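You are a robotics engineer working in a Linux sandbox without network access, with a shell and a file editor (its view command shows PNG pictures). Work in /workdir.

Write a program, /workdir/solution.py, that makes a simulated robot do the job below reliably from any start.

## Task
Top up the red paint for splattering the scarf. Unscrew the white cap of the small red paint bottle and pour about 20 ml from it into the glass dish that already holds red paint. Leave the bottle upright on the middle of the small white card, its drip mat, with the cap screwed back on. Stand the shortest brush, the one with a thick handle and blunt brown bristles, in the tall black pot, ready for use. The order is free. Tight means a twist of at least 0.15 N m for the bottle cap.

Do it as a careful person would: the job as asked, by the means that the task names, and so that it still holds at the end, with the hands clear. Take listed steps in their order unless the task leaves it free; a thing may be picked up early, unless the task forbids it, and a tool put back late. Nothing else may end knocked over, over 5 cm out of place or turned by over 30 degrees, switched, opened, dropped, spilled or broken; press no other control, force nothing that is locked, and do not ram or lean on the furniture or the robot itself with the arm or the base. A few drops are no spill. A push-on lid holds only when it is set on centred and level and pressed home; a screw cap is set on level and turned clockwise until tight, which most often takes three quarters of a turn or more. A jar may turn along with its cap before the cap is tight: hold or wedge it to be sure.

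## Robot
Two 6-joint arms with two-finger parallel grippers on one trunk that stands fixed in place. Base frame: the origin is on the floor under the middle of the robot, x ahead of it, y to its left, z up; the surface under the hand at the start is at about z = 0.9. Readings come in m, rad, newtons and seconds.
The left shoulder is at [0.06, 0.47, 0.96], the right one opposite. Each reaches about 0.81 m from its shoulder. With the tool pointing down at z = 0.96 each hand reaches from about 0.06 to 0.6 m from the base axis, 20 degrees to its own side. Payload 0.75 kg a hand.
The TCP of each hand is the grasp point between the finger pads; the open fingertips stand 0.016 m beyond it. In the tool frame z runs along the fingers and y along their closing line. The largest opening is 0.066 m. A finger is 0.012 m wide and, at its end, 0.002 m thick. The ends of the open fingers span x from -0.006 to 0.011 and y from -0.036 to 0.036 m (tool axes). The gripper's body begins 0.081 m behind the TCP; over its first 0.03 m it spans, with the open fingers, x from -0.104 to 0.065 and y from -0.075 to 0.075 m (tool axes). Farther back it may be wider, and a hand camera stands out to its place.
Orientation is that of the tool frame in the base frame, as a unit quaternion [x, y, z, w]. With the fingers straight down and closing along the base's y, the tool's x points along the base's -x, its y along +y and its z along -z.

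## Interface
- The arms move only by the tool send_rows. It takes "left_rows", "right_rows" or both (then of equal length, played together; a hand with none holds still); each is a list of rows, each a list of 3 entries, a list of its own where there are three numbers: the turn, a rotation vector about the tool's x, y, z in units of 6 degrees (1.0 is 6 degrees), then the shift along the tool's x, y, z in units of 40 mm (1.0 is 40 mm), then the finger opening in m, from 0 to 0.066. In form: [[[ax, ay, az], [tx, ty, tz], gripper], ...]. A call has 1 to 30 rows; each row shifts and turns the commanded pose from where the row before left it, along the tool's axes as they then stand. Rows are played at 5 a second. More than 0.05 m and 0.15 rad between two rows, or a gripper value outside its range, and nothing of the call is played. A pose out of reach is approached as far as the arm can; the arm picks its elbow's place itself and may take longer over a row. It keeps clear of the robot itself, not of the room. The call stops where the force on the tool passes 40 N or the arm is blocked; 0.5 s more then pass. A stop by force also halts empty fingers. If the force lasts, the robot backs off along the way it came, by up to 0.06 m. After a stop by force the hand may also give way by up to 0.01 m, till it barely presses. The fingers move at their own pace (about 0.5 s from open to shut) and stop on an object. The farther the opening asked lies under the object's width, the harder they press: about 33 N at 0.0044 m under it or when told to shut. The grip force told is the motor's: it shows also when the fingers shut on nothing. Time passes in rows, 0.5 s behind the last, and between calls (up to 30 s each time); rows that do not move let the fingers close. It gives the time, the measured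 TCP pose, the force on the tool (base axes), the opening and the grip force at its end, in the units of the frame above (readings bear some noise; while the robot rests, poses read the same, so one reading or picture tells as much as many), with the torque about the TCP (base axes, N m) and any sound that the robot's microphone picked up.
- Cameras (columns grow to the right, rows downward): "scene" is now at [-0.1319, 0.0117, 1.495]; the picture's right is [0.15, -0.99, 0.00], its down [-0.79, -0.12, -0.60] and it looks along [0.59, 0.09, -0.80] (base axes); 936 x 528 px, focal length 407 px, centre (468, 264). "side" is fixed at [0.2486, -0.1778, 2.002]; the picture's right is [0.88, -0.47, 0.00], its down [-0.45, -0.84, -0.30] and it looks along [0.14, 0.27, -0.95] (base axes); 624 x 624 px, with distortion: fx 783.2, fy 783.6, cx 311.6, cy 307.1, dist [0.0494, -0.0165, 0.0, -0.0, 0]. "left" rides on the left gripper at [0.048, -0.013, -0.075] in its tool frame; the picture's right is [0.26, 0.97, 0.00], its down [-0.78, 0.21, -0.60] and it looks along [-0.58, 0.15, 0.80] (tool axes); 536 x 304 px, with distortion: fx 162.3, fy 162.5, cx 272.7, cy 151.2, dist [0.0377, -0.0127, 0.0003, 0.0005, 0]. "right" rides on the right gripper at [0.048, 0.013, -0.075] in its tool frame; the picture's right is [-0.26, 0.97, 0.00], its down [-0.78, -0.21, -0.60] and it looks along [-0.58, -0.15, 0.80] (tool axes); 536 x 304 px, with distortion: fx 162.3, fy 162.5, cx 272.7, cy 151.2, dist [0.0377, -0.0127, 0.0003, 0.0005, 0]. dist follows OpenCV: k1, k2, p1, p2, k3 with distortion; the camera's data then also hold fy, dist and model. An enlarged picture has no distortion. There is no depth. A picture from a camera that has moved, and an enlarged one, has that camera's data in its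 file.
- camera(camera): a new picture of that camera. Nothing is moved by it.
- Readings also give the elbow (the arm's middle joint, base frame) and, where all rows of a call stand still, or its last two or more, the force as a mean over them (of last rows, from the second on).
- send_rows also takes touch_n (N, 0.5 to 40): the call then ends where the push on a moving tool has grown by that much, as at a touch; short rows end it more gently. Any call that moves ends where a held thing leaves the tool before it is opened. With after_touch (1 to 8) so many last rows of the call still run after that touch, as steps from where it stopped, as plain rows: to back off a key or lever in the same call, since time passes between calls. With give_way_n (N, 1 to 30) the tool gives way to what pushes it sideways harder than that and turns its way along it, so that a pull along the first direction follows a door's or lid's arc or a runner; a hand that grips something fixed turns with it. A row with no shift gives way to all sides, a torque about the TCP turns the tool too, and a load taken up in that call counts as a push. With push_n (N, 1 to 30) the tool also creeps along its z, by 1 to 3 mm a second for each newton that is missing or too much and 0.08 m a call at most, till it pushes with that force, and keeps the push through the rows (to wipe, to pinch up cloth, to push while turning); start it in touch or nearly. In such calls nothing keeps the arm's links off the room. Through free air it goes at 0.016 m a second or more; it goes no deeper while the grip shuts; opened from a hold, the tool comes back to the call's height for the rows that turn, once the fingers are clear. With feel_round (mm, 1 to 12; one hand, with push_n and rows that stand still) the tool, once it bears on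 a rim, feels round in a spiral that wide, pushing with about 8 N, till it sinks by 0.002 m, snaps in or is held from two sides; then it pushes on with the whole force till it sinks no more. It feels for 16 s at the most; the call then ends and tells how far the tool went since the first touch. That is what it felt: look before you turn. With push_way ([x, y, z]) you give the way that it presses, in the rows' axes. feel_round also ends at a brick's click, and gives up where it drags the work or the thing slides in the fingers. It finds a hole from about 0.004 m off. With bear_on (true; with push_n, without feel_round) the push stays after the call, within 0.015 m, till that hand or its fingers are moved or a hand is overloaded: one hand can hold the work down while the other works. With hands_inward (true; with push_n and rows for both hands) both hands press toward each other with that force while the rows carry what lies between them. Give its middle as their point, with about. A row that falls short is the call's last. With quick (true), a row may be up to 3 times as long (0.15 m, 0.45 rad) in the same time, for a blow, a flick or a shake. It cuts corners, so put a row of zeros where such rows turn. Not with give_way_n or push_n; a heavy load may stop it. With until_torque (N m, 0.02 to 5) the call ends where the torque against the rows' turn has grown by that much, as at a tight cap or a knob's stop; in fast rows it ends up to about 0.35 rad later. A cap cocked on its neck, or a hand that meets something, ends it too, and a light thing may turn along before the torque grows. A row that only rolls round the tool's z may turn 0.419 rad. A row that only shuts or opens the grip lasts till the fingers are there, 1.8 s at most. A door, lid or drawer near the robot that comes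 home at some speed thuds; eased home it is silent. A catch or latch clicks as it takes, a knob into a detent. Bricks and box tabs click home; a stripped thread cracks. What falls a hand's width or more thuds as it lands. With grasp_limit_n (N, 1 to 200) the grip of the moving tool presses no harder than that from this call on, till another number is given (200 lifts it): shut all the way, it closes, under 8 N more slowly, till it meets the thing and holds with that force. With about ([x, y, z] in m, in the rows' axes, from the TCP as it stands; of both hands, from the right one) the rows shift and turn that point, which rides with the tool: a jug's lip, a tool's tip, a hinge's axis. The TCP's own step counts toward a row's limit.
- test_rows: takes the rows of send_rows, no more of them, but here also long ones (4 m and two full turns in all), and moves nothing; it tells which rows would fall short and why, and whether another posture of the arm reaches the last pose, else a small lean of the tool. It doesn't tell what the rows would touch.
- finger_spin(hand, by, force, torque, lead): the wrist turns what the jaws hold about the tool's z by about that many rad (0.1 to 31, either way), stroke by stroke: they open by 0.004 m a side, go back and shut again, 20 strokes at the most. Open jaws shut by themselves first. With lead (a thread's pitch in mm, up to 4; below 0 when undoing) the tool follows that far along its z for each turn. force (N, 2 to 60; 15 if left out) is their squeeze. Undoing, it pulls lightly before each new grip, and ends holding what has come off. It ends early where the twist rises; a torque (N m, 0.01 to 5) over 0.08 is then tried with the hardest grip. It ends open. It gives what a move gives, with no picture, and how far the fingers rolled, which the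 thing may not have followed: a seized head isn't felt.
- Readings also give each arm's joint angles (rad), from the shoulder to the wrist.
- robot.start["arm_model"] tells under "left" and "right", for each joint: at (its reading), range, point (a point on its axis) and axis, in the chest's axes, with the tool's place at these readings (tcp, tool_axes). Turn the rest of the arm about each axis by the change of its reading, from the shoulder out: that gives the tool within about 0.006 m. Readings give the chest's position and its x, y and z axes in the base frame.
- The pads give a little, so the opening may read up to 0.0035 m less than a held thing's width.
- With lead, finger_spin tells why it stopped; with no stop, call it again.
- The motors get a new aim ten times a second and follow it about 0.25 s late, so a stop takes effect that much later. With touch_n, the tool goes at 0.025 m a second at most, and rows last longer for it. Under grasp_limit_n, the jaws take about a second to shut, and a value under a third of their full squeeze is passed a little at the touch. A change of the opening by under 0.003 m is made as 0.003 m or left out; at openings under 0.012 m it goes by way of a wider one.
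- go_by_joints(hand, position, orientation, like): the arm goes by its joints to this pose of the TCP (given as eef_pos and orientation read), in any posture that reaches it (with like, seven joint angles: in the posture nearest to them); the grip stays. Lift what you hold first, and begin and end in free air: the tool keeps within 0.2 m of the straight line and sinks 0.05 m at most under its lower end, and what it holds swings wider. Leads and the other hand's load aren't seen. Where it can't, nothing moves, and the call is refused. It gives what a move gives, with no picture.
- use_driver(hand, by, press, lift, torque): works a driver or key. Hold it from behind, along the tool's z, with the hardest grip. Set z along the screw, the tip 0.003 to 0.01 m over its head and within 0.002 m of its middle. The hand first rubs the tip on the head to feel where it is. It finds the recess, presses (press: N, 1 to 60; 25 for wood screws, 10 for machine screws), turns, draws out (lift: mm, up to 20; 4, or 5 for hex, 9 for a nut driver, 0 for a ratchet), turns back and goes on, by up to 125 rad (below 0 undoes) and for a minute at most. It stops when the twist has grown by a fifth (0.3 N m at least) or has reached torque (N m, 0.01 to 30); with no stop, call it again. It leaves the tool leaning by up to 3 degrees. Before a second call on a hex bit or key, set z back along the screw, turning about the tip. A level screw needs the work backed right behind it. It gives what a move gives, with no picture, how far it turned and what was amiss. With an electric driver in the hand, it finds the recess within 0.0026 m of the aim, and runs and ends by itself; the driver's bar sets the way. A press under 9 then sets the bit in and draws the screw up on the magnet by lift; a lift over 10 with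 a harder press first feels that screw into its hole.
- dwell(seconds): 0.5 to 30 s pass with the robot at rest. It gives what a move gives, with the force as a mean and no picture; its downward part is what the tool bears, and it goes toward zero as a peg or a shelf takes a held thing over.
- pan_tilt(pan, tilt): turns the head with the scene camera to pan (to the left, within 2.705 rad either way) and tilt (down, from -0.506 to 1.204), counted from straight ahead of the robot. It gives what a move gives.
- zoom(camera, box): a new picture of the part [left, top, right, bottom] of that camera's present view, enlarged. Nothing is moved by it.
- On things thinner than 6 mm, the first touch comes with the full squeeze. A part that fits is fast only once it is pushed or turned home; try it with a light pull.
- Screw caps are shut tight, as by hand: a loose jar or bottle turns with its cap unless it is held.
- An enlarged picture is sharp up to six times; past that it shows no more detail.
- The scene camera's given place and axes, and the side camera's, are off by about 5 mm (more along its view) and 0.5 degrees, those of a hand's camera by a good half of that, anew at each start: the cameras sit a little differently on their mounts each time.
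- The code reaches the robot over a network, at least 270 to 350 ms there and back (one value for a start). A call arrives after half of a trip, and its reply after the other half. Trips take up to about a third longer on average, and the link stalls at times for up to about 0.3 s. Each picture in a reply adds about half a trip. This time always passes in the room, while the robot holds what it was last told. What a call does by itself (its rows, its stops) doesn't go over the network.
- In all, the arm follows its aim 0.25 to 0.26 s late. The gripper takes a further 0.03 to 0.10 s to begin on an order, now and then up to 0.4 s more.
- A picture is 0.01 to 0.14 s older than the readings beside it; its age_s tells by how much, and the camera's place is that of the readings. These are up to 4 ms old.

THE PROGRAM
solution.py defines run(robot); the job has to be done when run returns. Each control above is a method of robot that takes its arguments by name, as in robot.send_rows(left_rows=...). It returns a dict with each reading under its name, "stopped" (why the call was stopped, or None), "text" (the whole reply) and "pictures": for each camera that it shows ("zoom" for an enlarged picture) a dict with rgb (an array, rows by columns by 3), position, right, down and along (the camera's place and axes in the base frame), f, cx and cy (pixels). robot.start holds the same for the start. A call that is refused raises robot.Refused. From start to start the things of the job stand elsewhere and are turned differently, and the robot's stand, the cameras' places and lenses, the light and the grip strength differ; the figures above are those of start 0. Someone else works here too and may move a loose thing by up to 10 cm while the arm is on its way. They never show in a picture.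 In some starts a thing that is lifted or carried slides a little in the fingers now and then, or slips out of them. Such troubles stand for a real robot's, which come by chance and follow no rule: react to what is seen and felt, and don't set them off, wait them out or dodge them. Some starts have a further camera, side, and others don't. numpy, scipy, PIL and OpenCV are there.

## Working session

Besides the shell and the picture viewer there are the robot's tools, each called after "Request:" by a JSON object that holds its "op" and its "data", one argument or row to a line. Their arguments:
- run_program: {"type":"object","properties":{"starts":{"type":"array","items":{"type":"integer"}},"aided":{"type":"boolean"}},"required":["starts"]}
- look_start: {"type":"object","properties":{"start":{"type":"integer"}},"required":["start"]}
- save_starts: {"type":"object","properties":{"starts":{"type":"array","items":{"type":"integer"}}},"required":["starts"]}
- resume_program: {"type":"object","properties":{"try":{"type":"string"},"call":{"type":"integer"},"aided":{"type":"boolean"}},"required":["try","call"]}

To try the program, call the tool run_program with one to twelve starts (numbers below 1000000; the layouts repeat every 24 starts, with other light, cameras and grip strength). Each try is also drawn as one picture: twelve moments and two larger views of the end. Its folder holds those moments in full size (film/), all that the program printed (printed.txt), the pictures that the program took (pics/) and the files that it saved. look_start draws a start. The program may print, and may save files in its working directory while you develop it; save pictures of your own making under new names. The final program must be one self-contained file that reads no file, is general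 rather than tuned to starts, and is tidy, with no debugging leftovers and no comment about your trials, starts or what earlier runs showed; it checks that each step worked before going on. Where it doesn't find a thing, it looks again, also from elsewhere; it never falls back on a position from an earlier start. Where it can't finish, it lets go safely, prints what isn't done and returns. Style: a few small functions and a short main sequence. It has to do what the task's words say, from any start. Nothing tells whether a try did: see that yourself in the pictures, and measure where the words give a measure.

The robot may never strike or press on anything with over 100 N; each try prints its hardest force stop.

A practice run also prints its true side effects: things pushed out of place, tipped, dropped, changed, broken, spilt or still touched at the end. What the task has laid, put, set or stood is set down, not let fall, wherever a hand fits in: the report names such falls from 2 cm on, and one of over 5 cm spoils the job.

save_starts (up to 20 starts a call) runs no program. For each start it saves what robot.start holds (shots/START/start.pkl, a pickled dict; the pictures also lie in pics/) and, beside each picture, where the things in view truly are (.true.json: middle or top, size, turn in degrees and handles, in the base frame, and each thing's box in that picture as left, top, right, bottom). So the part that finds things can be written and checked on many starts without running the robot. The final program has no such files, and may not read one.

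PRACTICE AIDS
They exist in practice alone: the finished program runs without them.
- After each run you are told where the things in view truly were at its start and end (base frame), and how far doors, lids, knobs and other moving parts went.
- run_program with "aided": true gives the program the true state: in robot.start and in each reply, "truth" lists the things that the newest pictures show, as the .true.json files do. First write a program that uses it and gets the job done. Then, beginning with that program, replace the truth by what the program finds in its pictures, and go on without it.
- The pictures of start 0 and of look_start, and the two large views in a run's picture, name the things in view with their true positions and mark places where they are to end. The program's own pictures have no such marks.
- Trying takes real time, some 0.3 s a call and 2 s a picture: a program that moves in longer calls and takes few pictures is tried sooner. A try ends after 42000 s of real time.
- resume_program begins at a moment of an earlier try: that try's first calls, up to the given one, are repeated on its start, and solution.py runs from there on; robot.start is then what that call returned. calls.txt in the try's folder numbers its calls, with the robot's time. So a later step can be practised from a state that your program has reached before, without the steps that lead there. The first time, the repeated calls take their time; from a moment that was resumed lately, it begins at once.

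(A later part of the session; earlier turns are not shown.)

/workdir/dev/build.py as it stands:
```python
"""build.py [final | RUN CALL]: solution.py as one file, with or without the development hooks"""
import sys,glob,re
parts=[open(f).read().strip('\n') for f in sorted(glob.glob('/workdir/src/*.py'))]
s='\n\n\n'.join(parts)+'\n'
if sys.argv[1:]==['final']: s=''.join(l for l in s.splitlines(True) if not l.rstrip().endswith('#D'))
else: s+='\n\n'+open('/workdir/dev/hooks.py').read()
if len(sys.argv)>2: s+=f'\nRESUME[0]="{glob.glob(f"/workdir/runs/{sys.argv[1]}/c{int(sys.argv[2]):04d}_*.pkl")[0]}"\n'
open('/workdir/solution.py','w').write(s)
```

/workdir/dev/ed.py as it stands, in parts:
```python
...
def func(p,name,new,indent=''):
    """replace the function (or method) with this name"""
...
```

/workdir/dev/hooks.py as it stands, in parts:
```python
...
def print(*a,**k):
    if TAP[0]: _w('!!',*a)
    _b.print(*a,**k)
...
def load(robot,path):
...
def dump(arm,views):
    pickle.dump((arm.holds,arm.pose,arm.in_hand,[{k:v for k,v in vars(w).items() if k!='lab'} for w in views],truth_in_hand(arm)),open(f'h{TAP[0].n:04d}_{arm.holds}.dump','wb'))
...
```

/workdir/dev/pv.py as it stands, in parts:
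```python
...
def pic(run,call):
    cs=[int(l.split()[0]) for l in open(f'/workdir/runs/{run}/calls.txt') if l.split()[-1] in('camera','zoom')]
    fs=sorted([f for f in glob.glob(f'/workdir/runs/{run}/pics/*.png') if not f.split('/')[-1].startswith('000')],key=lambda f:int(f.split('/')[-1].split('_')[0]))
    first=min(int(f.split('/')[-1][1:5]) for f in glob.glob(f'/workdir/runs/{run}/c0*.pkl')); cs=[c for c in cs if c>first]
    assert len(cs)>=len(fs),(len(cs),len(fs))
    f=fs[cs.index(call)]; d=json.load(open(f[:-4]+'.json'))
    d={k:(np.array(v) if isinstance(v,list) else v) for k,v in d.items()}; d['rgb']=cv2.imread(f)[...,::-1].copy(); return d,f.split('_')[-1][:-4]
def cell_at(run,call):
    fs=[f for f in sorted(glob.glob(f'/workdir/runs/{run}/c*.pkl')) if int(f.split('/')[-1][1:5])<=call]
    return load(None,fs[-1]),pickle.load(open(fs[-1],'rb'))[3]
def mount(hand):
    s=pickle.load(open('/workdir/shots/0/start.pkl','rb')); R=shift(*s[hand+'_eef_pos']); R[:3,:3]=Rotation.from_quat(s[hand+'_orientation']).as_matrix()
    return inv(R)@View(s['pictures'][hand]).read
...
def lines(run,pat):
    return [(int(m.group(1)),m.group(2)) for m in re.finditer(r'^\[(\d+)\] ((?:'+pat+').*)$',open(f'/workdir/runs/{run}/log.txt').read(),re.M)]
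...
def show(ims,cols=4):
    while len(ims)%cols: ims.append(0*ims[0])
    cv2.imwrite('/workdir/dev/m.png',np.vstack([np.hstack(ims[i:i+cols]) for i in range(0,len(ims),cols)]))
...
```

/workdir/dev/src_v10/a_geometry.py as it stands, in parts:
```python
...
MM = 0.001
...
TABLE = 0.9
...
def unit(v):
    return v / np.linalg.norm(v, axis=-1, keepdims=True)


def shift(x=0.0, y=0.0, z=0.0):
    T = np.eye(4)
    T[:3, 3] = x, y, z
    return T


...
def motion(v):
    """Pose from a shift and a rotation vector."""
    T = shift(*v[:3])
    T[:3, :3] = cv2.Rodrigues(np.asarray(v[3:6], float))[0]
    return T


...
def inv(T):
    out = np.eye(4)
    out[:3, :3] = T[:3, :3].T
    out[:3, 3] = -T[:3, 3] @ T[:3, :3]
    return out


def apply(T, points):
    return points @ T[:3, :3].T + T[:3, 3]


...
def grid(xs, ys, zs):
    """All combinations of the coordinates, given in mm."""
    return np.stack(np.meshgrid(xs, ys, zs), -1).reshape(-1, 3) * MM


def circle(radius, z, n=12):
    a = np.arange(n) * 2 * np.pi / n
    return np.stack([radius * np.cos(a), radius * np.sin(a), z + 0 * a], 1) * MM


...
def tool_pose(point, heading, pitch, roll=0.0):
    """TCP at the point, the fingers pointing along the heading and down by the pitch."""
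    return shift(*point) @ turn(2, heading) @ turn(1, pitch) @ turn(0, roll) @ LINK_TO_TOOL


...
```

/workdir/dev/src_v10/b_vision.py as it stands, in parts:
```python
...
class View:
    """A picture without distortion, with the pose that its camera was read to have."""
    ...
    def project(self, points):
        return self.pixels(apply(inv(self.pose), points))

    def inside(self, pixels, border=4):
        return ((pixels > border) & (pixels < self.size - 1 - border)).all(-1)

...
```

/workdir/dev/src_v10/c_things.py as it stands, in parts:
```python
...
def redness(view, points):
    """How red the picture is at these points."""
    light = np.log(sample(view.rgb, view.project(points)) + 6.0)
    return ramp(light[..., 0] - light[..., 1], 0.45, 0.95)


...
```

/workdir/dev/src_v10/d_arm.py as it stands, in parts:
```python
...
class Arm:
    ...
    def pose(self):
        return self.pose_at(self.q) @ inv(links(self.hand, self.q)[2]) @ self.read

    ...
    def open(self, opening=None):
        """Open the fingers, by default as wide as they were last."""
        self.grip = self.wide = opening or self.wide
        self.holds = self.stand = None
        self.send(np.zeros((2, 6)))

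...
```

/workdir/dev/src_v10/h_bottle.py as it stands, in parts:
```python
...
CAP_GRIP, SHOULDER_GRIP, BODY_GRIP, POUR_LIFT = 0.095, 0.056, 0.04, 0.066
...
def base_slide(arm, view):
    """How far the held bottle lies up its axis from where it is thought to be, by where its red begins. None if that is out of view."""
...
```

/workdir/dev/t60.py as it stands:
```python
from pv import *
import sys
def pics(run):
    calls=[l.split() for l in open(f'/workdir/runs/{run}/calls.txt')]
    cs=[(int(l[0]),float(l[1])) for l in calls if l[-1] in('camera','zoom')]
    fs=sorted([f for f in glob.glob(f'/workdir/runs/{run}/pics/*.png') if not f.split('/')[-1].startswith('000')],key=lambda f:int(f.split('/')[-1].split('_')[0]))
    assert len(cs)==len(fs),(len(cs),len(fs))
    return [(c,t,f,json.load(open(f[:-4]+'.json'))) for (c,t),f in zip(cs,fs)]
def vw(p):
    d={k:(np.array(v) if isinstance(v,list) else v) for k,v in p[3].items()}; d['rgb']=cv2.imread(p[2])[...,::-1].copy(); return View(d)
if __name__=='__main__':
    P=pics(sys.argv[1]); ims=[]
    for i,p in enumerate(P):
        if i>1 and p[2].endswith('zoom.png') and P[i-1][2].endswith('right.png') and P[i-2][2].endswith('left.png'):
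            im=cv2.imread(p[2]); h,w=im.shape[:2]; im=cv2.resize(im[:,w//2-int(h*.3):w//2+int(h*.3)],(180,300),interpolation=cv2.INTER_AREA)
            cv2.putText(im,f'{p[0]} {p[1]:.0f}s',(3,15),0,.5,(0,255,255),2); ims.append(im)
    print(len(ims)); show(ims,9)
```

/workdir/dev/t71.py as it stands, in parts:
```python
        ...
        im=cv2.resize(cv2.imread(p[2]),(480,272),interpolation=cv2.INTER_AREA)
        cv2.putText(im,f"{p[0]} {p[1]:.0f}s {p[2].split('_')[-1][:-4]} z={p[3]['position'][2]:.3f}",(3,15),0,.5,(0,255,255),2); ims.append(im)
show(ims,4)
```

View /workdir/dev/m.png

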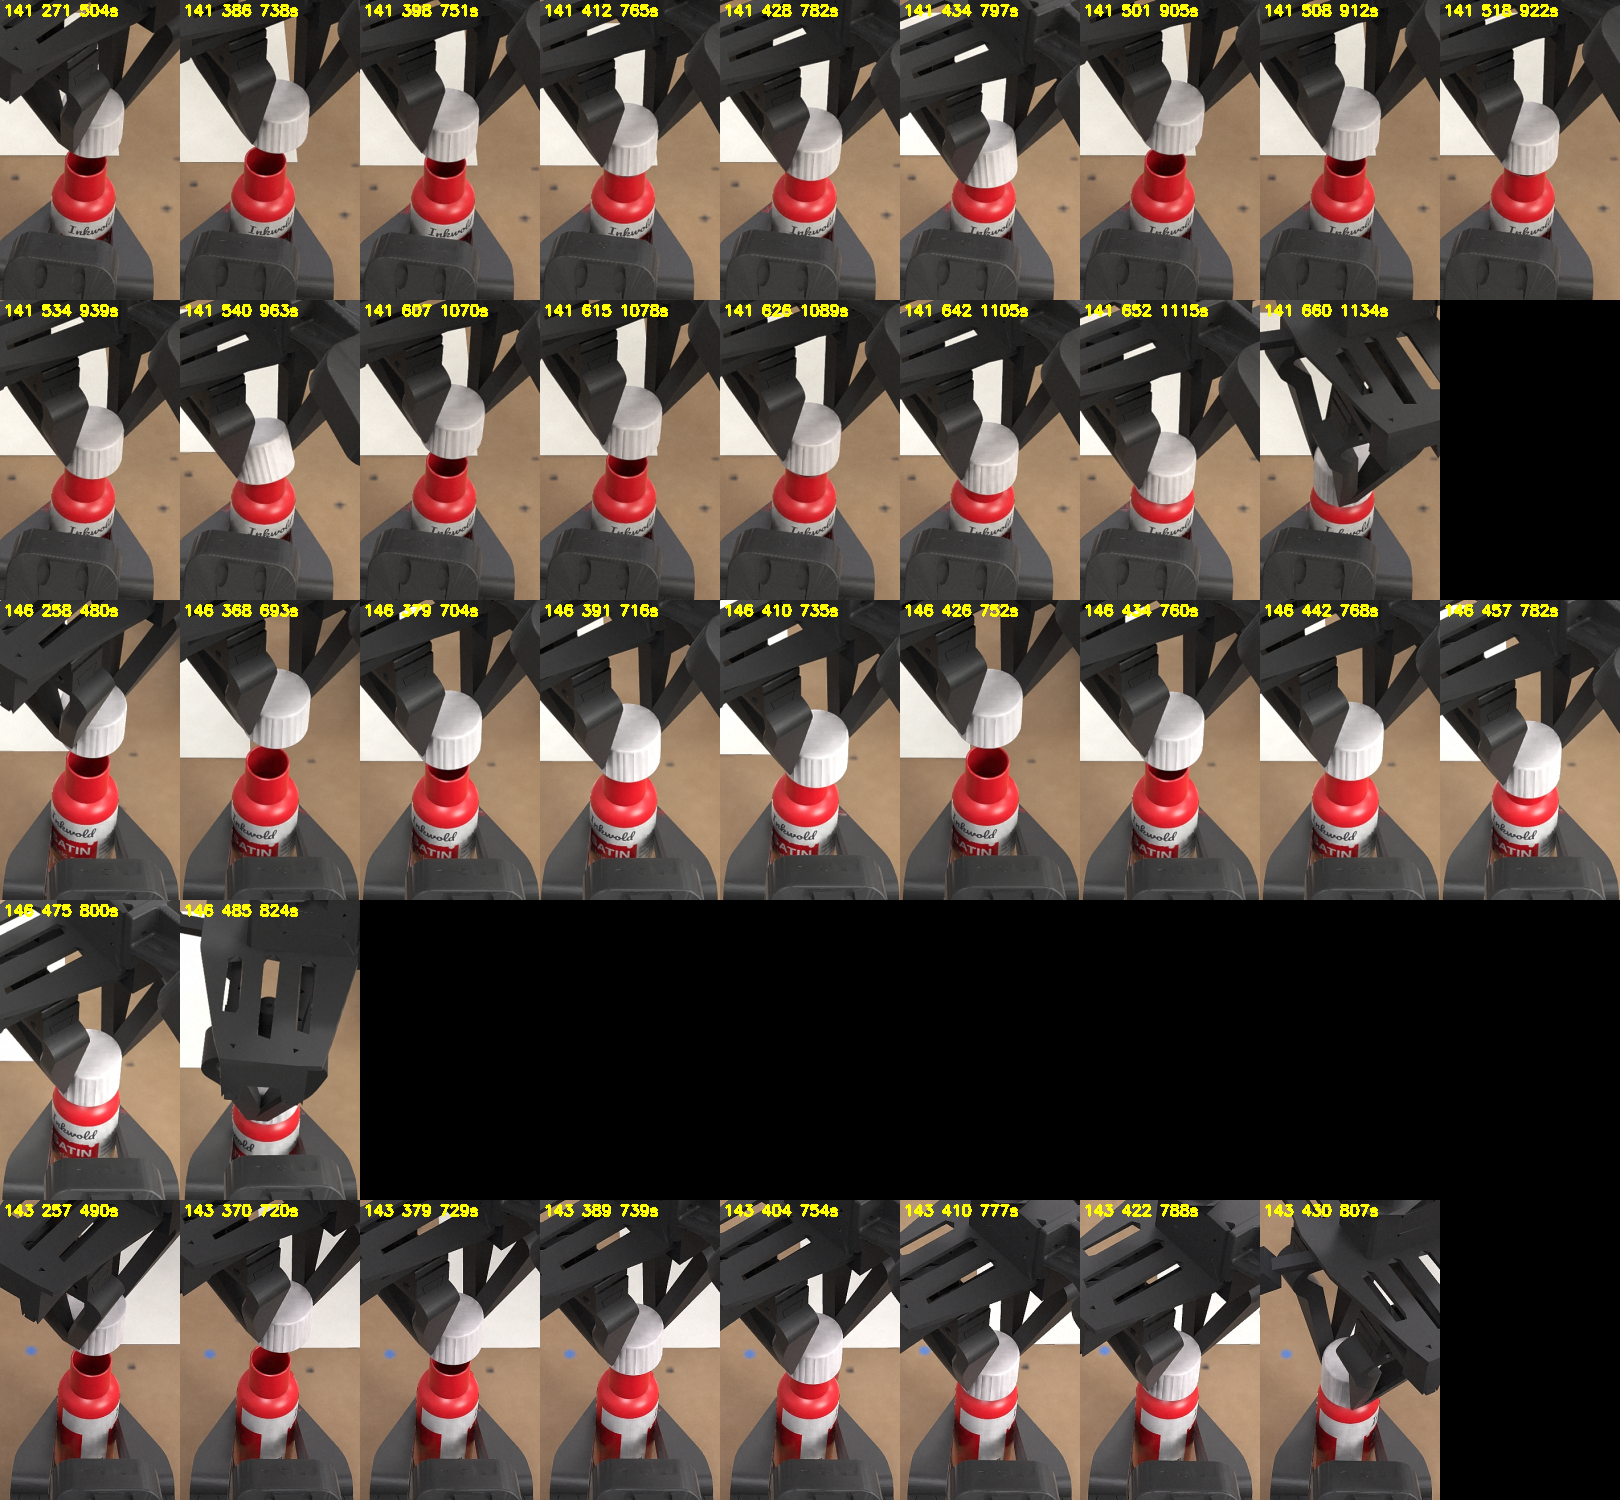

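```bash
cd /workdir/dev; cat > t74.py <<'E'
# collect left-camera pictures of the lifted bottle: (name, view, bottle pose as taken, calibrated?)
from t60 import *
import os
M=mount('left'); nominal=inv(tool_pose(np.array([0,0,TABLE+BODY_GRIP]),0,0.03))@shift(0,0,TABLE)
out=[]
for f in sorted(glob.glob('/workdir/runs/*/log.txt')):
    run=f.split('/')[-2]
    for n,t in lines(run,'slide'):
        try:
            cell,_=cell_at(run,n); d,hand=pic(run,n); assert hand=='left'
            v=View(d); arm=cell.left
            if arm.taken is None: continue
            thing=inv(motion(arm.error[9:]))@inv(M)@arm.taken   # in the camera's frame
            out.append((f'{run}:{n}',d,thing,t))
        except Exception as e: print(run,n,repr(e))
for d in sorted(glob.glob('/workdir/runs/05[14]_start*')):
    run=d.split('/')[-1]; P=pics(run)
    trip=[P[i][0] for i in range(2,len(P)) if P[i][2].endswith('zoom.png') and P[i-1][2].endswith('right.png') and P[i-2][2].endswith('left.png')]
    for p in P:
        if trip[0]<p[0]<trip[1] and p[2].endswith('left.png') and p[3]['position'][2]>.925:
            dd={k:(np.array(v) if isinstance(v,list) else v) for k,v in p[3].items()}; dd['rgb']=cv2.imread(p[2])[...,::-1].copy()
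            out.append((f'{run}:{p[0]}',dd,inv(M)@nominal,'nominal'))
print(len(out)); pickle.dump(out,open('slides.pkl','wb'))
E
python t74.py 2>&1 | tail -20
cat > t75.py <<'E'
from t60 import *
S=pickle.load(open('slides.pkl','rb'))
H=np.arange(-50,60,.5)
def prof(v,thing,half,n=9):
    across=unit(np.cross(thing[:3,2],(v.pose-thing)[:3,3]))*np.linspace(-half,half,n)[:,None]*MM
    pts=apply(thing,grid(0,0,H))[:,None]+across
    return redness(v,pts).mean(1),v.inside(v.project(pts[:,n//2]))
def old(v,thing):
    red=redness(v,apply(thing,grid(0,0,H))[:,None]+circle(5,0,6)@thing[:3,:3].T).mean(1)
    return red
R=[]
for name,d,T,t in S:
    v=View(d); thing=v.pose@T
    R.append((name,t,old(v,thing),{h:prof(v,thing,h) for h in (8,10,12,14)}))
pickle.dump(R,open('slideprof.pkl','wb'))
E
python t75.py
```

```text
050_start120 331 AssertionError((73, 74))
050_start120 339 AssertionError((73, 74))
050_start120 342 AssertionError((73, 74))
050_start120 350 AssertionError((73, 74))
050_start120 353 AssertionError((73, 74))
050_start120 361 AssertionError((73, 74))
050_start120 364 AssertionError((73, 74))
050_start120 372 AssertionError((73, 74))
050_start120 377 AssertionError((73, 74))
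050_start120 409 AssertionError((73, 74))
050_start120 413 AssertionError((73, 74))
050_start120 440 AssertionError((73, 74))
050_start120 448 AssertionError((73, 74))
050_start120 451 AssertionError((73, 74))
050_start120 459 AssertionError((73, 74))
050_start120 462 AssertionError((73, 74))
050_start120 470 AssertionError((73, 74))
050_start120 473 AssertionError((73, 74))
050_start120 484 AssertionError((73, 74))
605
```

```bash
cd /workdir/dev; cat > t76.py <<'E'
import pickle,numpy as np,sys
R=pickle.load(open('slideprof.pkl','rb')); H=np.arange(-50,60,.5)
def steps(red,seen,up,down,least):
    first=np.argmax(seen)
    return np.array([red[i:i+up].mean()-red[max(first,i-down):i].mean() if i>=first+least else 0 for i in range(len(red)-up)])
def olds(red): return np.r_[np.zeros(16),[red[i:i+10].mean()-red[i-16:i].mean() for i in range(16,len(red)-10)]]
true={}
for name,t,o,P in R:
    s=olds(o)[:148]; true[name]=(s.argmax(),s.max())
def report(tag,f):
    T,F=[],[]
    for name,t,o,P in R:
        i,q=true[name]
        if q<.8 or abs(H[i])>14: continue
        s=f(o,P,None); j=s[:148].argmax(); T.append((s[j],H[j]-H[i],name))
        w=0
        for cut in range(0,50,4):
            s=f(o,P,i+cut); w=max(w,s[:i+90].max())
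        F.append((w,name))
    a=np.array([x[:2] for x in T]); b=np.array([x[0] for x in F])
    print(tag,len(a),'true step pct 0/1/5/50',np.percentile(a[:,0],[0,1,5,50]).round(2),'shift',np.percentile(a[:,1],[0,1,50,99,100]),'false 50/90/99/100',np.percentile(b,[50,90,99,100]).round(2),flush=True)
    return T,F
def fo(o,P,cut):
    o=o.copy()
    if cut is not None: o[:cut]=o[cut]
    return olds(o)
report('old',fo)
for half,up,down,least in [(12,10,16,8),(12,8,30,8),(12,8,30,12),(14,8,30,12),(10,8,30,12),(12,8,40,16),(14,8,40,16)]:
    def f(o,P,cut):
        red,seen=P[half]; seen=seen.copy()
        if cut is not None: seen[:cut]=False
        return steps(red,seen,up,down,least)
    T,F=report(str((half,up,down,least)),f)
    print('    weakest',[(round(a,2),b,n) for a,b,n in sorted(T)[:4]],'\n    falsest',[(round(a,2),n) for a,n in sorted(F)[-4:]])
for name,t,o,P in R:
    i,q=true[name]
    if q<.8 or abs(H[i])>14:
        s=steps(*P[12],8,30,12)[:148]; print(name,t,'old',H[i],round(q,2),'new',H[s.argmax()],s.max().round(2))
E
timeout 560 python t76.py
```

```text
old 590 true step pct 0/1/5/50 [0.81 0.82 0.85 0.95] shift [0. 0. 0. 0. 0.] false 50/90/99/100 [0.3  0.48 0.58 0.63]
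(12, 10, 16, 8) 590 true step pct 0/1/5/50 [0.81 0.83 0.85 0.96] shift [-0.5 -0.5  0.   0.5  1.5] false 50/90/99/100 [0.19 0.34 0.45 0.54]
    weakest [(np.float64(0.81), np.float64(0.0), '054_start149:324'), (np.float64(0.82), np.float64(-0.5), '054_start143:310'), (np.float64(0.82), np.float64(0.0), '054_start143:321'), (np.float64(0.82), np.float64(-0.5), '054_start143:299')] 
    falsest [(np.float64(0.47), '047_start106:293'), (np.float64(0.47), '047_start106:284'), (np.float64(0.49), '047_start106:290'), (np.float64(0.54), '047_start111:349')]
(12, 8, 30, 8) 590 true step pct 0/1/5/50 [0.82 0.84 0.88 0.97] shift [-0.5 -0.5  0.   1.5  2. ] false 50/90/99/100 [0.17 0.31 0.42 0.52]
    weakest [(np.float64(0.82), np.float64(0.5), '054_start143:277'), (np.float64(0.83), np.float64(0.0), '054_start143:288'), (np.float64(0.83), np.float64(0.0), '054_start143:299'), (np.float64(0.83), np.float64(0.0), '054_start143:310')] 
    falsest [(np.float64(0.44), '054_start138:365'), (np.float64(0.45), '047_start106:290'), (np.float64(0.46), '047_start111:338'), (np.float64(0.52), '047_start111:349')]
(12, 8, 30, 12) 590 true step pct 0/1/5/50 [0.82 0.84 0.88 0.97] shift [-0.5 -0.5  0.   1.5  2. ] false 50/90/99/100 [0.16 0.31 0.42 0.52]
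    weakest [(np.float64(0.82), np.float64(0.5), '054_start143:277'), (np.float64(0.83), np.float64(0.0), '054_start143:288'), (np.float64(0.83), np.float64(0.0), '054_start143:299'), (np.float64(0.83), np.float64(0.0), '054_start143:310')] 
    falsest [(np.float64(0.44), '054_start138:365'), (np.float64(0.45), '047_start106:290'), (np.float64(0.46), '047_start111:338'), (np.float64(0.52), '047_start111:349')]
(14, 8, 30, 12) 590 true step pct 0/1/5/50 [0.77 0.79 0.84 0.94] shift [-0.5 -0.5  0.   1.5  2.5] false 50/90/99/100 [0.17 0.3  0.45 0.52]
    weakest [(np.float64(0.77), np.float64(0.0), '054_start143:277'), (np.float64(0.77), np.float64(0.0), '054_start143:310'), (np.float64(0.77), np.float64(0.0), '054_start143:288'), (np.float64(0.77), np.float64(0.0), '054_start143:321')] 
    falsest [(np.float64(0.47), '054_start141:292'), (np.float64(0.47), '047_start111:332'), (np.float64(0.47), '047_start111:341'), (np.float64(0.52), '047_start111:338')]
(10, 8, 30, 12) 590 true step pct 0/1/5/50 [0.86 0.88 0.92 0.98] shift [-0.5 -0.5  0.   1.5  2. ] false 50/90/99/100 [0.18 0.36 0.46 0.57]
    weakest [(np.float64(0.86), np.float64(2.0), '047_start105:337'), (np.float64(0.87), np.float64(0.0), '047_start112:337'), (np.float64(0.87), np.float64(1.5), '047_start105:346'), (np.float64(0.87), np.float64(1.5), '054_start140:323')] 
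    falsest [(np.float64(0.47), '047_start111:323'), (np.float64(0.48), '047_start111:314'), (np.float64(0.51), '047_start111:349'), (np.float64(0.57), '054_start138:365')]
(12, 8, 40, 16) 590 true step pct 0/1/5/50 [0.83 0.85 0.88 0.97] shift [-0.5 -0.5  0.   2.   2. ] false 50/90/99/100 [0.15 0.28 0.42 0.52]
    weakest [(np.float64(0.83), np.float64(0.5), '054_start143:277'), (np.float64(0.83), np.float64(0.0), '054_start143:288'), (np.float64(0.84), np.float64(0.0), '054_start143:299'), (np.float64(0.84), np.float64(0.0), '054_start143:310')] 
    falsest [(np.float64(0.43), '047_start106:281'), (np.float64(0.45), '047_start106:290'), (np.float64(0.46), '047_start111:338'), (np.float64(0.52), '047_start111:349')]
(14, 8, 40, 16) 590 true step pct 0/1/5/50 [0.77 0.79 0.85 0.95] shift [-0.5 -0.5  0.   1.5  2.5] false 50/90/99/100 [0.16 0.29 0.45 0.52]
    weakest [(np.float64(0.77), np.float64(0.5), '054_start143:277'), (np.float64(0.78), np.float64(0.0), '054_start143:310'), (np.float64(0.78), np.float64(0.0), '054_start143:321'), (np.float64(0.78), np.float64(0.0), '054_start143:288')] 
    falsest [(np.float64(0.47), '054_start141:292'), (np.float64(0.47), '047_start111:332'), (np.float64(0.47), '047_start111:341'), (np.float64(0.52), '047_start111:338')]
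047_start112:334 slide 5 0.816 old 6.5 0.79 new 7.0 0.89
047_start112:343 slide 0 0.8187 old 6.5 0.8 new 7.0 0.89
047_start112:346 slide 1 0.7142 old 7.5 0.65 new 8.0 0.78
047_start112:352 slide 1.5 0.4811 old 9.0 0.47 new 9.5 0.71
047_start112:357 slide -32 0 old 9.0 0.58 new 9.5 0.78
049_start118:340 slide -1 0.7904 old 0.0 0.79 new 1.5 0.84
049_start119:299 slide -6 0.9445 old -14.5 0.95 new -14.0 0.89
049_start119:303 slide 0.5 0.9493 old -14.5 0.95 new -14.0 0.91
049_start120:402 slide 10 0.5363 old 23.5 0.72 new 23.5 0.78
049_start120:408 slide -4 0.2966 old 23.5 0.63 new 23.5 0.7
051_start124:354 nominal old 0.5 0.75 new 1.0 0.88
051_start124:420 nominal old 1.0 0.75 new 1.0 0.87
051_start131:369 nominal old -24.5 0.31 new 23.5 0.15
054_start138:326 nominal old 16.0 0.66 new 20.0 0.3
054_start138:330 nominal old 16.0 0.65 new 20.0 0.3
```

```bash
cd /workdir/dev; cat > t77.py <<'E'
from t60 import *
R=pickle.load(open('slideprof.pkl','rb')); H=np.arange(-50,60,.5)
def steps(red,seen,up,down,least):
    first=np.argmax(seen)
    return np.array([red[i:i+up].mean()-red[max(first,i-down):i].mean() if i>=first+least else 0 for i in range(len(red)-up)])
E=[];B=[]
for name,t,o,P in R:
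    s=steps(*P[12],8,30,8)[:148]; E.append(H[np.argmax(P[12][1])]); B.append(H[s.argmax()])
print('edge',np.percentile(E,[0,5,50,95,100]),'base',np.percentile(B,[0,5,50,95,100]))
S=pickle.load(open('slides.pkl','rb')); ims=[]
for (name,d,T,t),r in zip(S,R):
    if name in '047_start112:334 047_start112:352 047_start112:357 049_start119:299 049_start120:402 049_start120:408 051_start131:369 051_start124:354'.split():
        v=View(d); px=v.project(apply(v.pose@T,grid(0,0,H))); im=v.rgb[...,::-1].copy()
        for a,b in zip(px[::10],H[::10]): cv2.circle(im,tuple(a.astype(int).tolist()),2,(0,255,0),-1); cv2.putText(im,f'{b:.0f}',(int(a[0])+5,int(a[1])),0,.4,(0,255,255),1)
        im=im[:450,350:750].copy(); cv2.putText(im,name,(5,440),0,.6,(0,255,255),2); ims.append(im)
show(ims,4)
E
python t77.py; grep -n -E "slide|base|!!|regrip|sink" ../runs/049_start120/log.txt | cut -c1-200 | sed -n 1,80p | tail -42
```

```text
edge [-23.  -22.5 -19.  -15.2 -13.5] base [-14.5  -6.    1.    7.   23.5]
102:[337] slide 1.5 0.9556
103:[337] base -2.948 -2.455 0.0276 None
104:[340] slide -2 0.9409
109:[346] slide -1.5 0.964
110:[346] base -1.449 -4.406 0.0269 None
111:[349] slide -0.5 0.9438
116:[355] slide 0 0.9626
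117:[355] base -1.449 -4.406 0.0269 None
118:[358] slide -0.5 0.9389
123:[364] slide 2 0.9465
124:[364] base -3.448 -5.329 0.0266 None
126:[370] slide 0 0.9468
127:[370] base -3.448 -5.329 0.0266 None
129:[385] sink left 14.07 [ 0.1 -1.1  0.1] n=9 (0.0 -0.3 16.0) (0.0 -0.2 12.6) (-0.2 -0.1 10.8) (-0.2 -0.2 10.7) (-0.3 -0.1 10.7) (-0.3 -0.3 10.7) (-0.5 -0.4 10.7)
130:[387] regrip [-4.4  2.3] [-4.3  1.6] 0.873 None
132:[392] regripped 0.0283
139:[402] slide 10 0.5363
140:[402] base 23.99 -33.2 0.0164 None
142:[408] slide -4 0.2966
143:[408] base 24 -33.19 0.0164 None
146:[432] sink left 31.61 [ 0.6 -3.3 -0.8] n=13 (-0.0 0.2 30.9) (0.1 0.2 30.8) (0.4 0.9 30.8) (0.4 0.9 30.7) (0.2 0.6 30.5) (0.2 0.4 30.5) (-0.5 0.3 30.5)
147:[434] regrip [0. 0.] [ 2.8 -1.6] 0 None
148:!! pour: the bottle does not stand where it was put
164:[500] sink left 17.75 [-0.037 -0.394 -0.517] n=11 (-0.4 -0.2 20.8) (-0.3 -0.1 19.7) (-0.3 -0.3 19.6) (-0.7 -0.7 18.5) (-0.4 -0.6 18.5) (-0.3 0.0 15.5) (-0.3 -0.2 15.0)
182:[544] slide 3 0.9512
183:[544] base -2.998 -0.09965 0.0283 None
184:[547] slide -2 0.8223
189:[553] slide -4 0.9708
190:[553] base 0.9994 -0.8239 0.028 None
191:[556] slide -1.5 0.84
198:[567] slide 0.5 0.9654
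199:[567] base 0.4997 -0.8405 0.028 None
201:[582] sink left 12.33 [ 0.1 -1.3 -0.7] n=10 (0.4 -0.1 16.4) (0.3 0.0 14.2) (-0.1 0.1 11.2) (-0.1 0.1 10.7) (-0.3 -0.2 10.3) (-0.4 -0.5 10.2) (-0.7 -0.9 9.8)
202:[584] regrip [-2.6  1.8] [-2.6  0. ] 0.8841 None
204:[593] regripped 0.0283
211:[619] sink right 0 [ 0.023 -0.109  0.003] n=0 
213:[638] sink right 5.63 [-0.3  1.6 -0.1] n=12 (-0.4 -0.0 5.3) (-0.4 0.1 5.0) (0.1 0.1 4.2) (-0.5 -0.5 2.5) (0.9 -0.5 0.6) (1.0 -0.3 0.4) (-0.1 -0.3 -0.5)
215:[650] sink right 1.785 [0.295 0.292 0.366] n=6 (-0.6 0.0 4.6) (-0.7 0.0 4.3) (-0.1 0.5 4.1) (0.1 0.2 2.5) (0.1 0.3 1.6) (0.7 -0.4 -0.1)
240:[724] sink left 16.61 [-0.921 -0.999 -0.428] n=9 (-0.0 0.4 16.0) (-0.4 -0.0 15.3) (-0.1 -0.3 13.8) (0.2 -0.6 13.8) (0.2 -0.1 13.7) (0.2 0.1 13.7) (0.2 0.2 13.7)
248:!! place_bottle: the bottle is not on the middle of the card
265:[788] sink left 10.02 [ 0.  -1.5 -0.1] n=11 (-0.6 -0.2 11.5) (-0.4 0.1 9.6) (-0.3 -0.2 8.0) (0.2 -0.6 7.6) (-0.5 -0.1 3.4) (-0.1 -0.5 3.4) (0.8 -1.3 3.3)
273:!! The job is done.
```

View /workdir/dev/m.png

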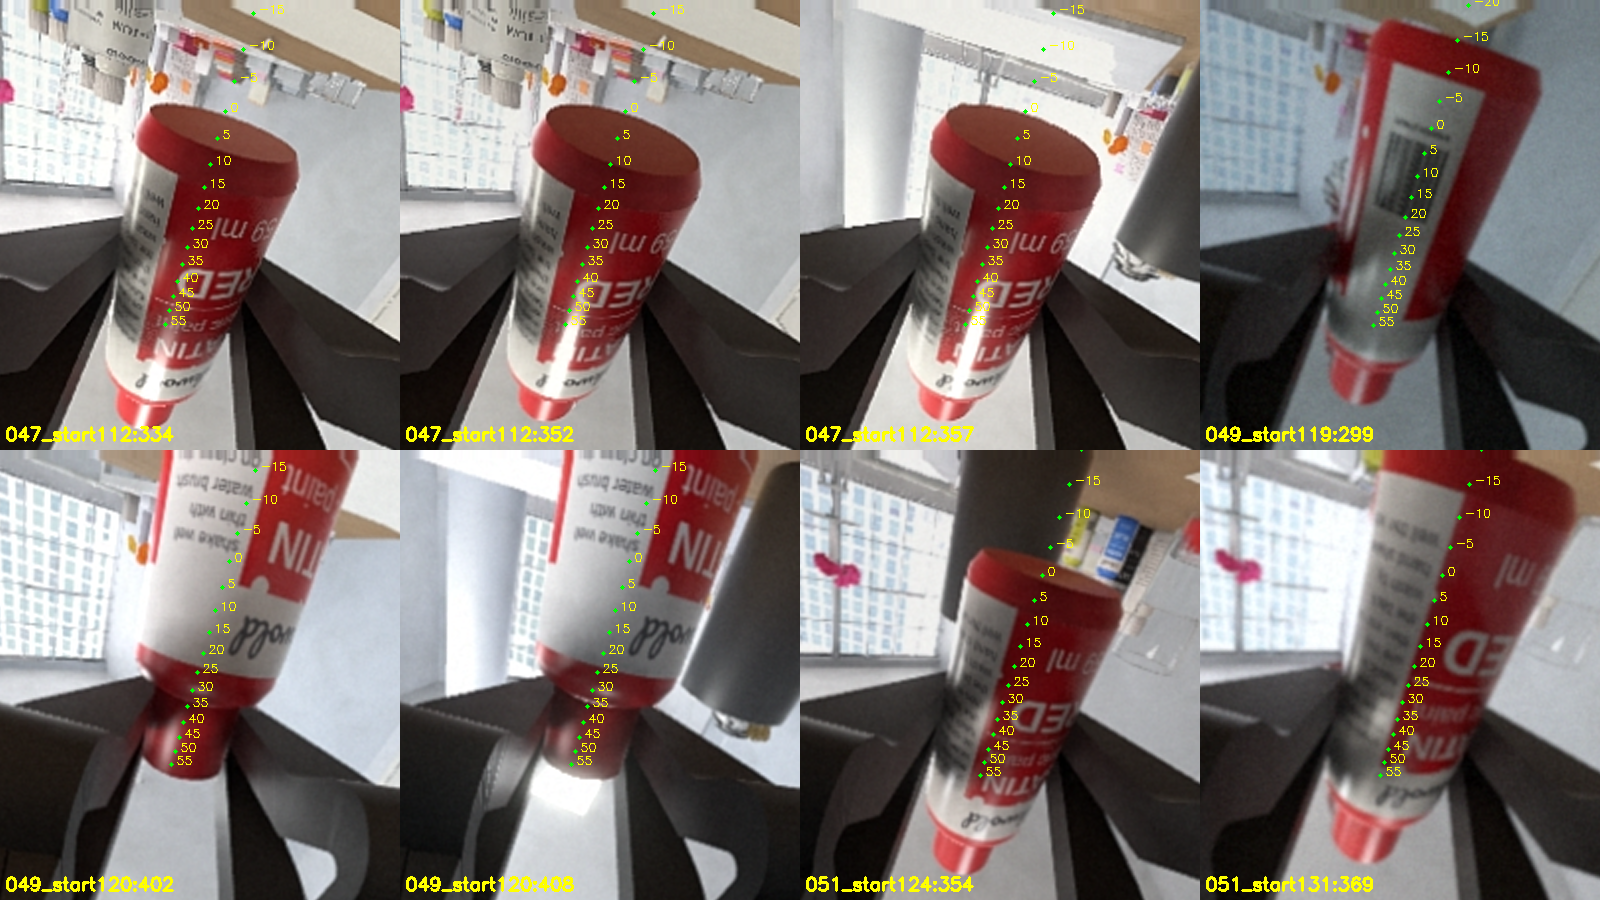

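```bash
cd /workdir/dev; python - <<'E'
from ed import *
func('h_bottle.py','base_slide','''def base_slide(arm, view):
    """How far the held bottle lies up its axis from where it is thought to be. None if its base is out of view.

    The base is where the red begins over the whole width, which it does not at the label's white print.
    """
    heights = np.arange(-40, 20, 0.5)
    axis = apply(arm.thing, grid(0, 0, heights))
    across = np.outer(np.linspace(-12, 12, 9) * MM, unit(np.cross(arm.thing[:3, 2], (view.pose - arm.thing)[:3, 3])))
    seen = view.inside(view.project(axis))
    heights, red = heights[seen], redness(view, axis[:, None] + across).mean(1)[seen]
    step, height = max([(red[i:i + 8].mean() - red[:i][-30:].mean(), heights[i]) for i in range(4, len(red) - 8)], default=(0, 0))
    log("slide", height, step)  #D
    return height * MM if step > 0.6 else None
''')
E
diff ../src/h_bottle.py src_v10/h_bottle.py
cat > t78.py <<'E'
from t60 import *
import types
S=pickle.load(open('slides.pkl','rb')); R=pickle.load(open('slideprof.pkl','rb')); H=np.arange(-50,60,.5)
import t60,pv,core
got=[]; core.log=lambda *a: got.append(a[1:])
D=[]
for (name,d,T,t),r in zip(S,R):
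    v=View(d); red=r[2]; s=np.r_[np.zeros(16),[red[i:i+10].mean()-red[i-16:i].mean() for i in range(16,138)]]
    new=base_slide(types.SimpleNamespace(thing=v.pose@T),v); step=got[-1][1]
    if new is None or abs(new/MM-H[s.argmax()])>2 or step<.8: print(name,'old',H[s.argmax()],s.max().round(2),'new',new,round(step,2))
    else: D.append(new/MM-H[s.argmax()])
    if new is None:
        print('    from a belief of -24 / -46 mm:',[base_slide(types.SimpleNamespace(thing=v.pose@T@shift(z=-z)),v) for z in (.024,.046,.09)])
print(len(D),np.percentile(D,[0,50,100]))
E
python t78.py
```

```text
74,85c74,79
<     """How far the held bottle lies up its axis from where it is thought to be. None if its base is out of view.
< 
<     The base is where the red begins over the whole width, which it does not at the label's white print.
<     """
<     heights = np.arange(-40, 20, 0.5)
<     axis = apply(arm.thing, grid(0, 0, heights))
<     across = np.outer(np.linspace(-12, 12, 9) * MM, unit(np.cross(arm.thing[:3, 2], (view.pose - arm.thing)[:3, 3])))
<     seen = view.inside(view.project(axis))
<     heights, red = heights[seen], redness(view, axis[:, None] + across).mean(1)[seen]
<     step, height = max([(red[i:i + 8].mean() - red[:i][-30:].mean(), heights[i]) for i in range(4, len(red) - 8)], default=(0, 0))
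<     log("slide", height, step)  #D
<     return height * MM if step > 0.6 else None
---
>     """How far the held bottle lies up its axis from where it is thought to be, by where its red begins. None if that is out of view."""
>     heights = np.arange(-40, 24, 0.5)
>     red = redness(view, apply(arm.thing, grid(0, 0, heights))[:, None] + circle(5, 0, 6) @ arm.thing[:3, :3].T).mean(1)
>     steps = [red[i:i + 10].mean() - red[i - 16:i].mean() for i in range(16, len(red) - 10)]
>     log("slide", heights[16 + np.argmax(steps)], max(steps))  #D
>     return heights[16 + np.argmax(steps)] * MM if max(steps) > 0.55 else None
047_start112:346 old 7.5 0.65 new 0.008 0.78
047_start112:352 old 9.0 0.47 new 0.0095 0.71
047_start112:357 old 9.0 0.58 new 0.0095 0.78
049_start120:402 old -40.5 0.27 new None 0.21
    from a belief of -24 / -46 mm: [None, None, None]
049_start120:408 old -42.0 0.26 new None 0.19
    from a belief of -24 / -46 mm: [None, None, None]
051_start131:369 old -24.5 0.31 new None 0.04
    from a belief of -24 / -46 mm: [None, None, None]
054_start138:326 old 16.0 0.66 new None 0.2
    from a belief of -24 / -46 mm: [None, None, None]
054_start138:330 old 16.0 0.65 new None 0.16
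    from a belief of -24 / -46 mm: [None, None, None]
597 [-0.5  0.   2. ]
```

```bash
cd /workdir; rm -rf dev/src_v11; cp -r src dev/src_v11; python dev/build.py final; python dev/lint.py | tail -3; cp solution.py dev/final_055.py; python -c "import solution; print(solution.run)"; grep -n -E "#D|log\(|truth|open\(\"|pickle" solution.py
```

```text
unused local point straight_down
attrs never read set()
longest line 136 longest funcs [(21, 'fit_poses'), (21, 'revolved'), (22, 'lookouts'), (22, 'pour_portions'), (28, 'route'), (34, 'adjust')]
<function run at 0x7fb399749f80>
170:    """The readings of the joints, elbow up, that put the tool at T when they lie short of the truth by the offsets."""
451:    light = np.log(sample(view.rgb, view.project(points)) + 6.0)
468:    light = np.log(cv2.GaussianBlur(view.rgb, (0, 0), 0.8).astype(np.float32) + 6)
```

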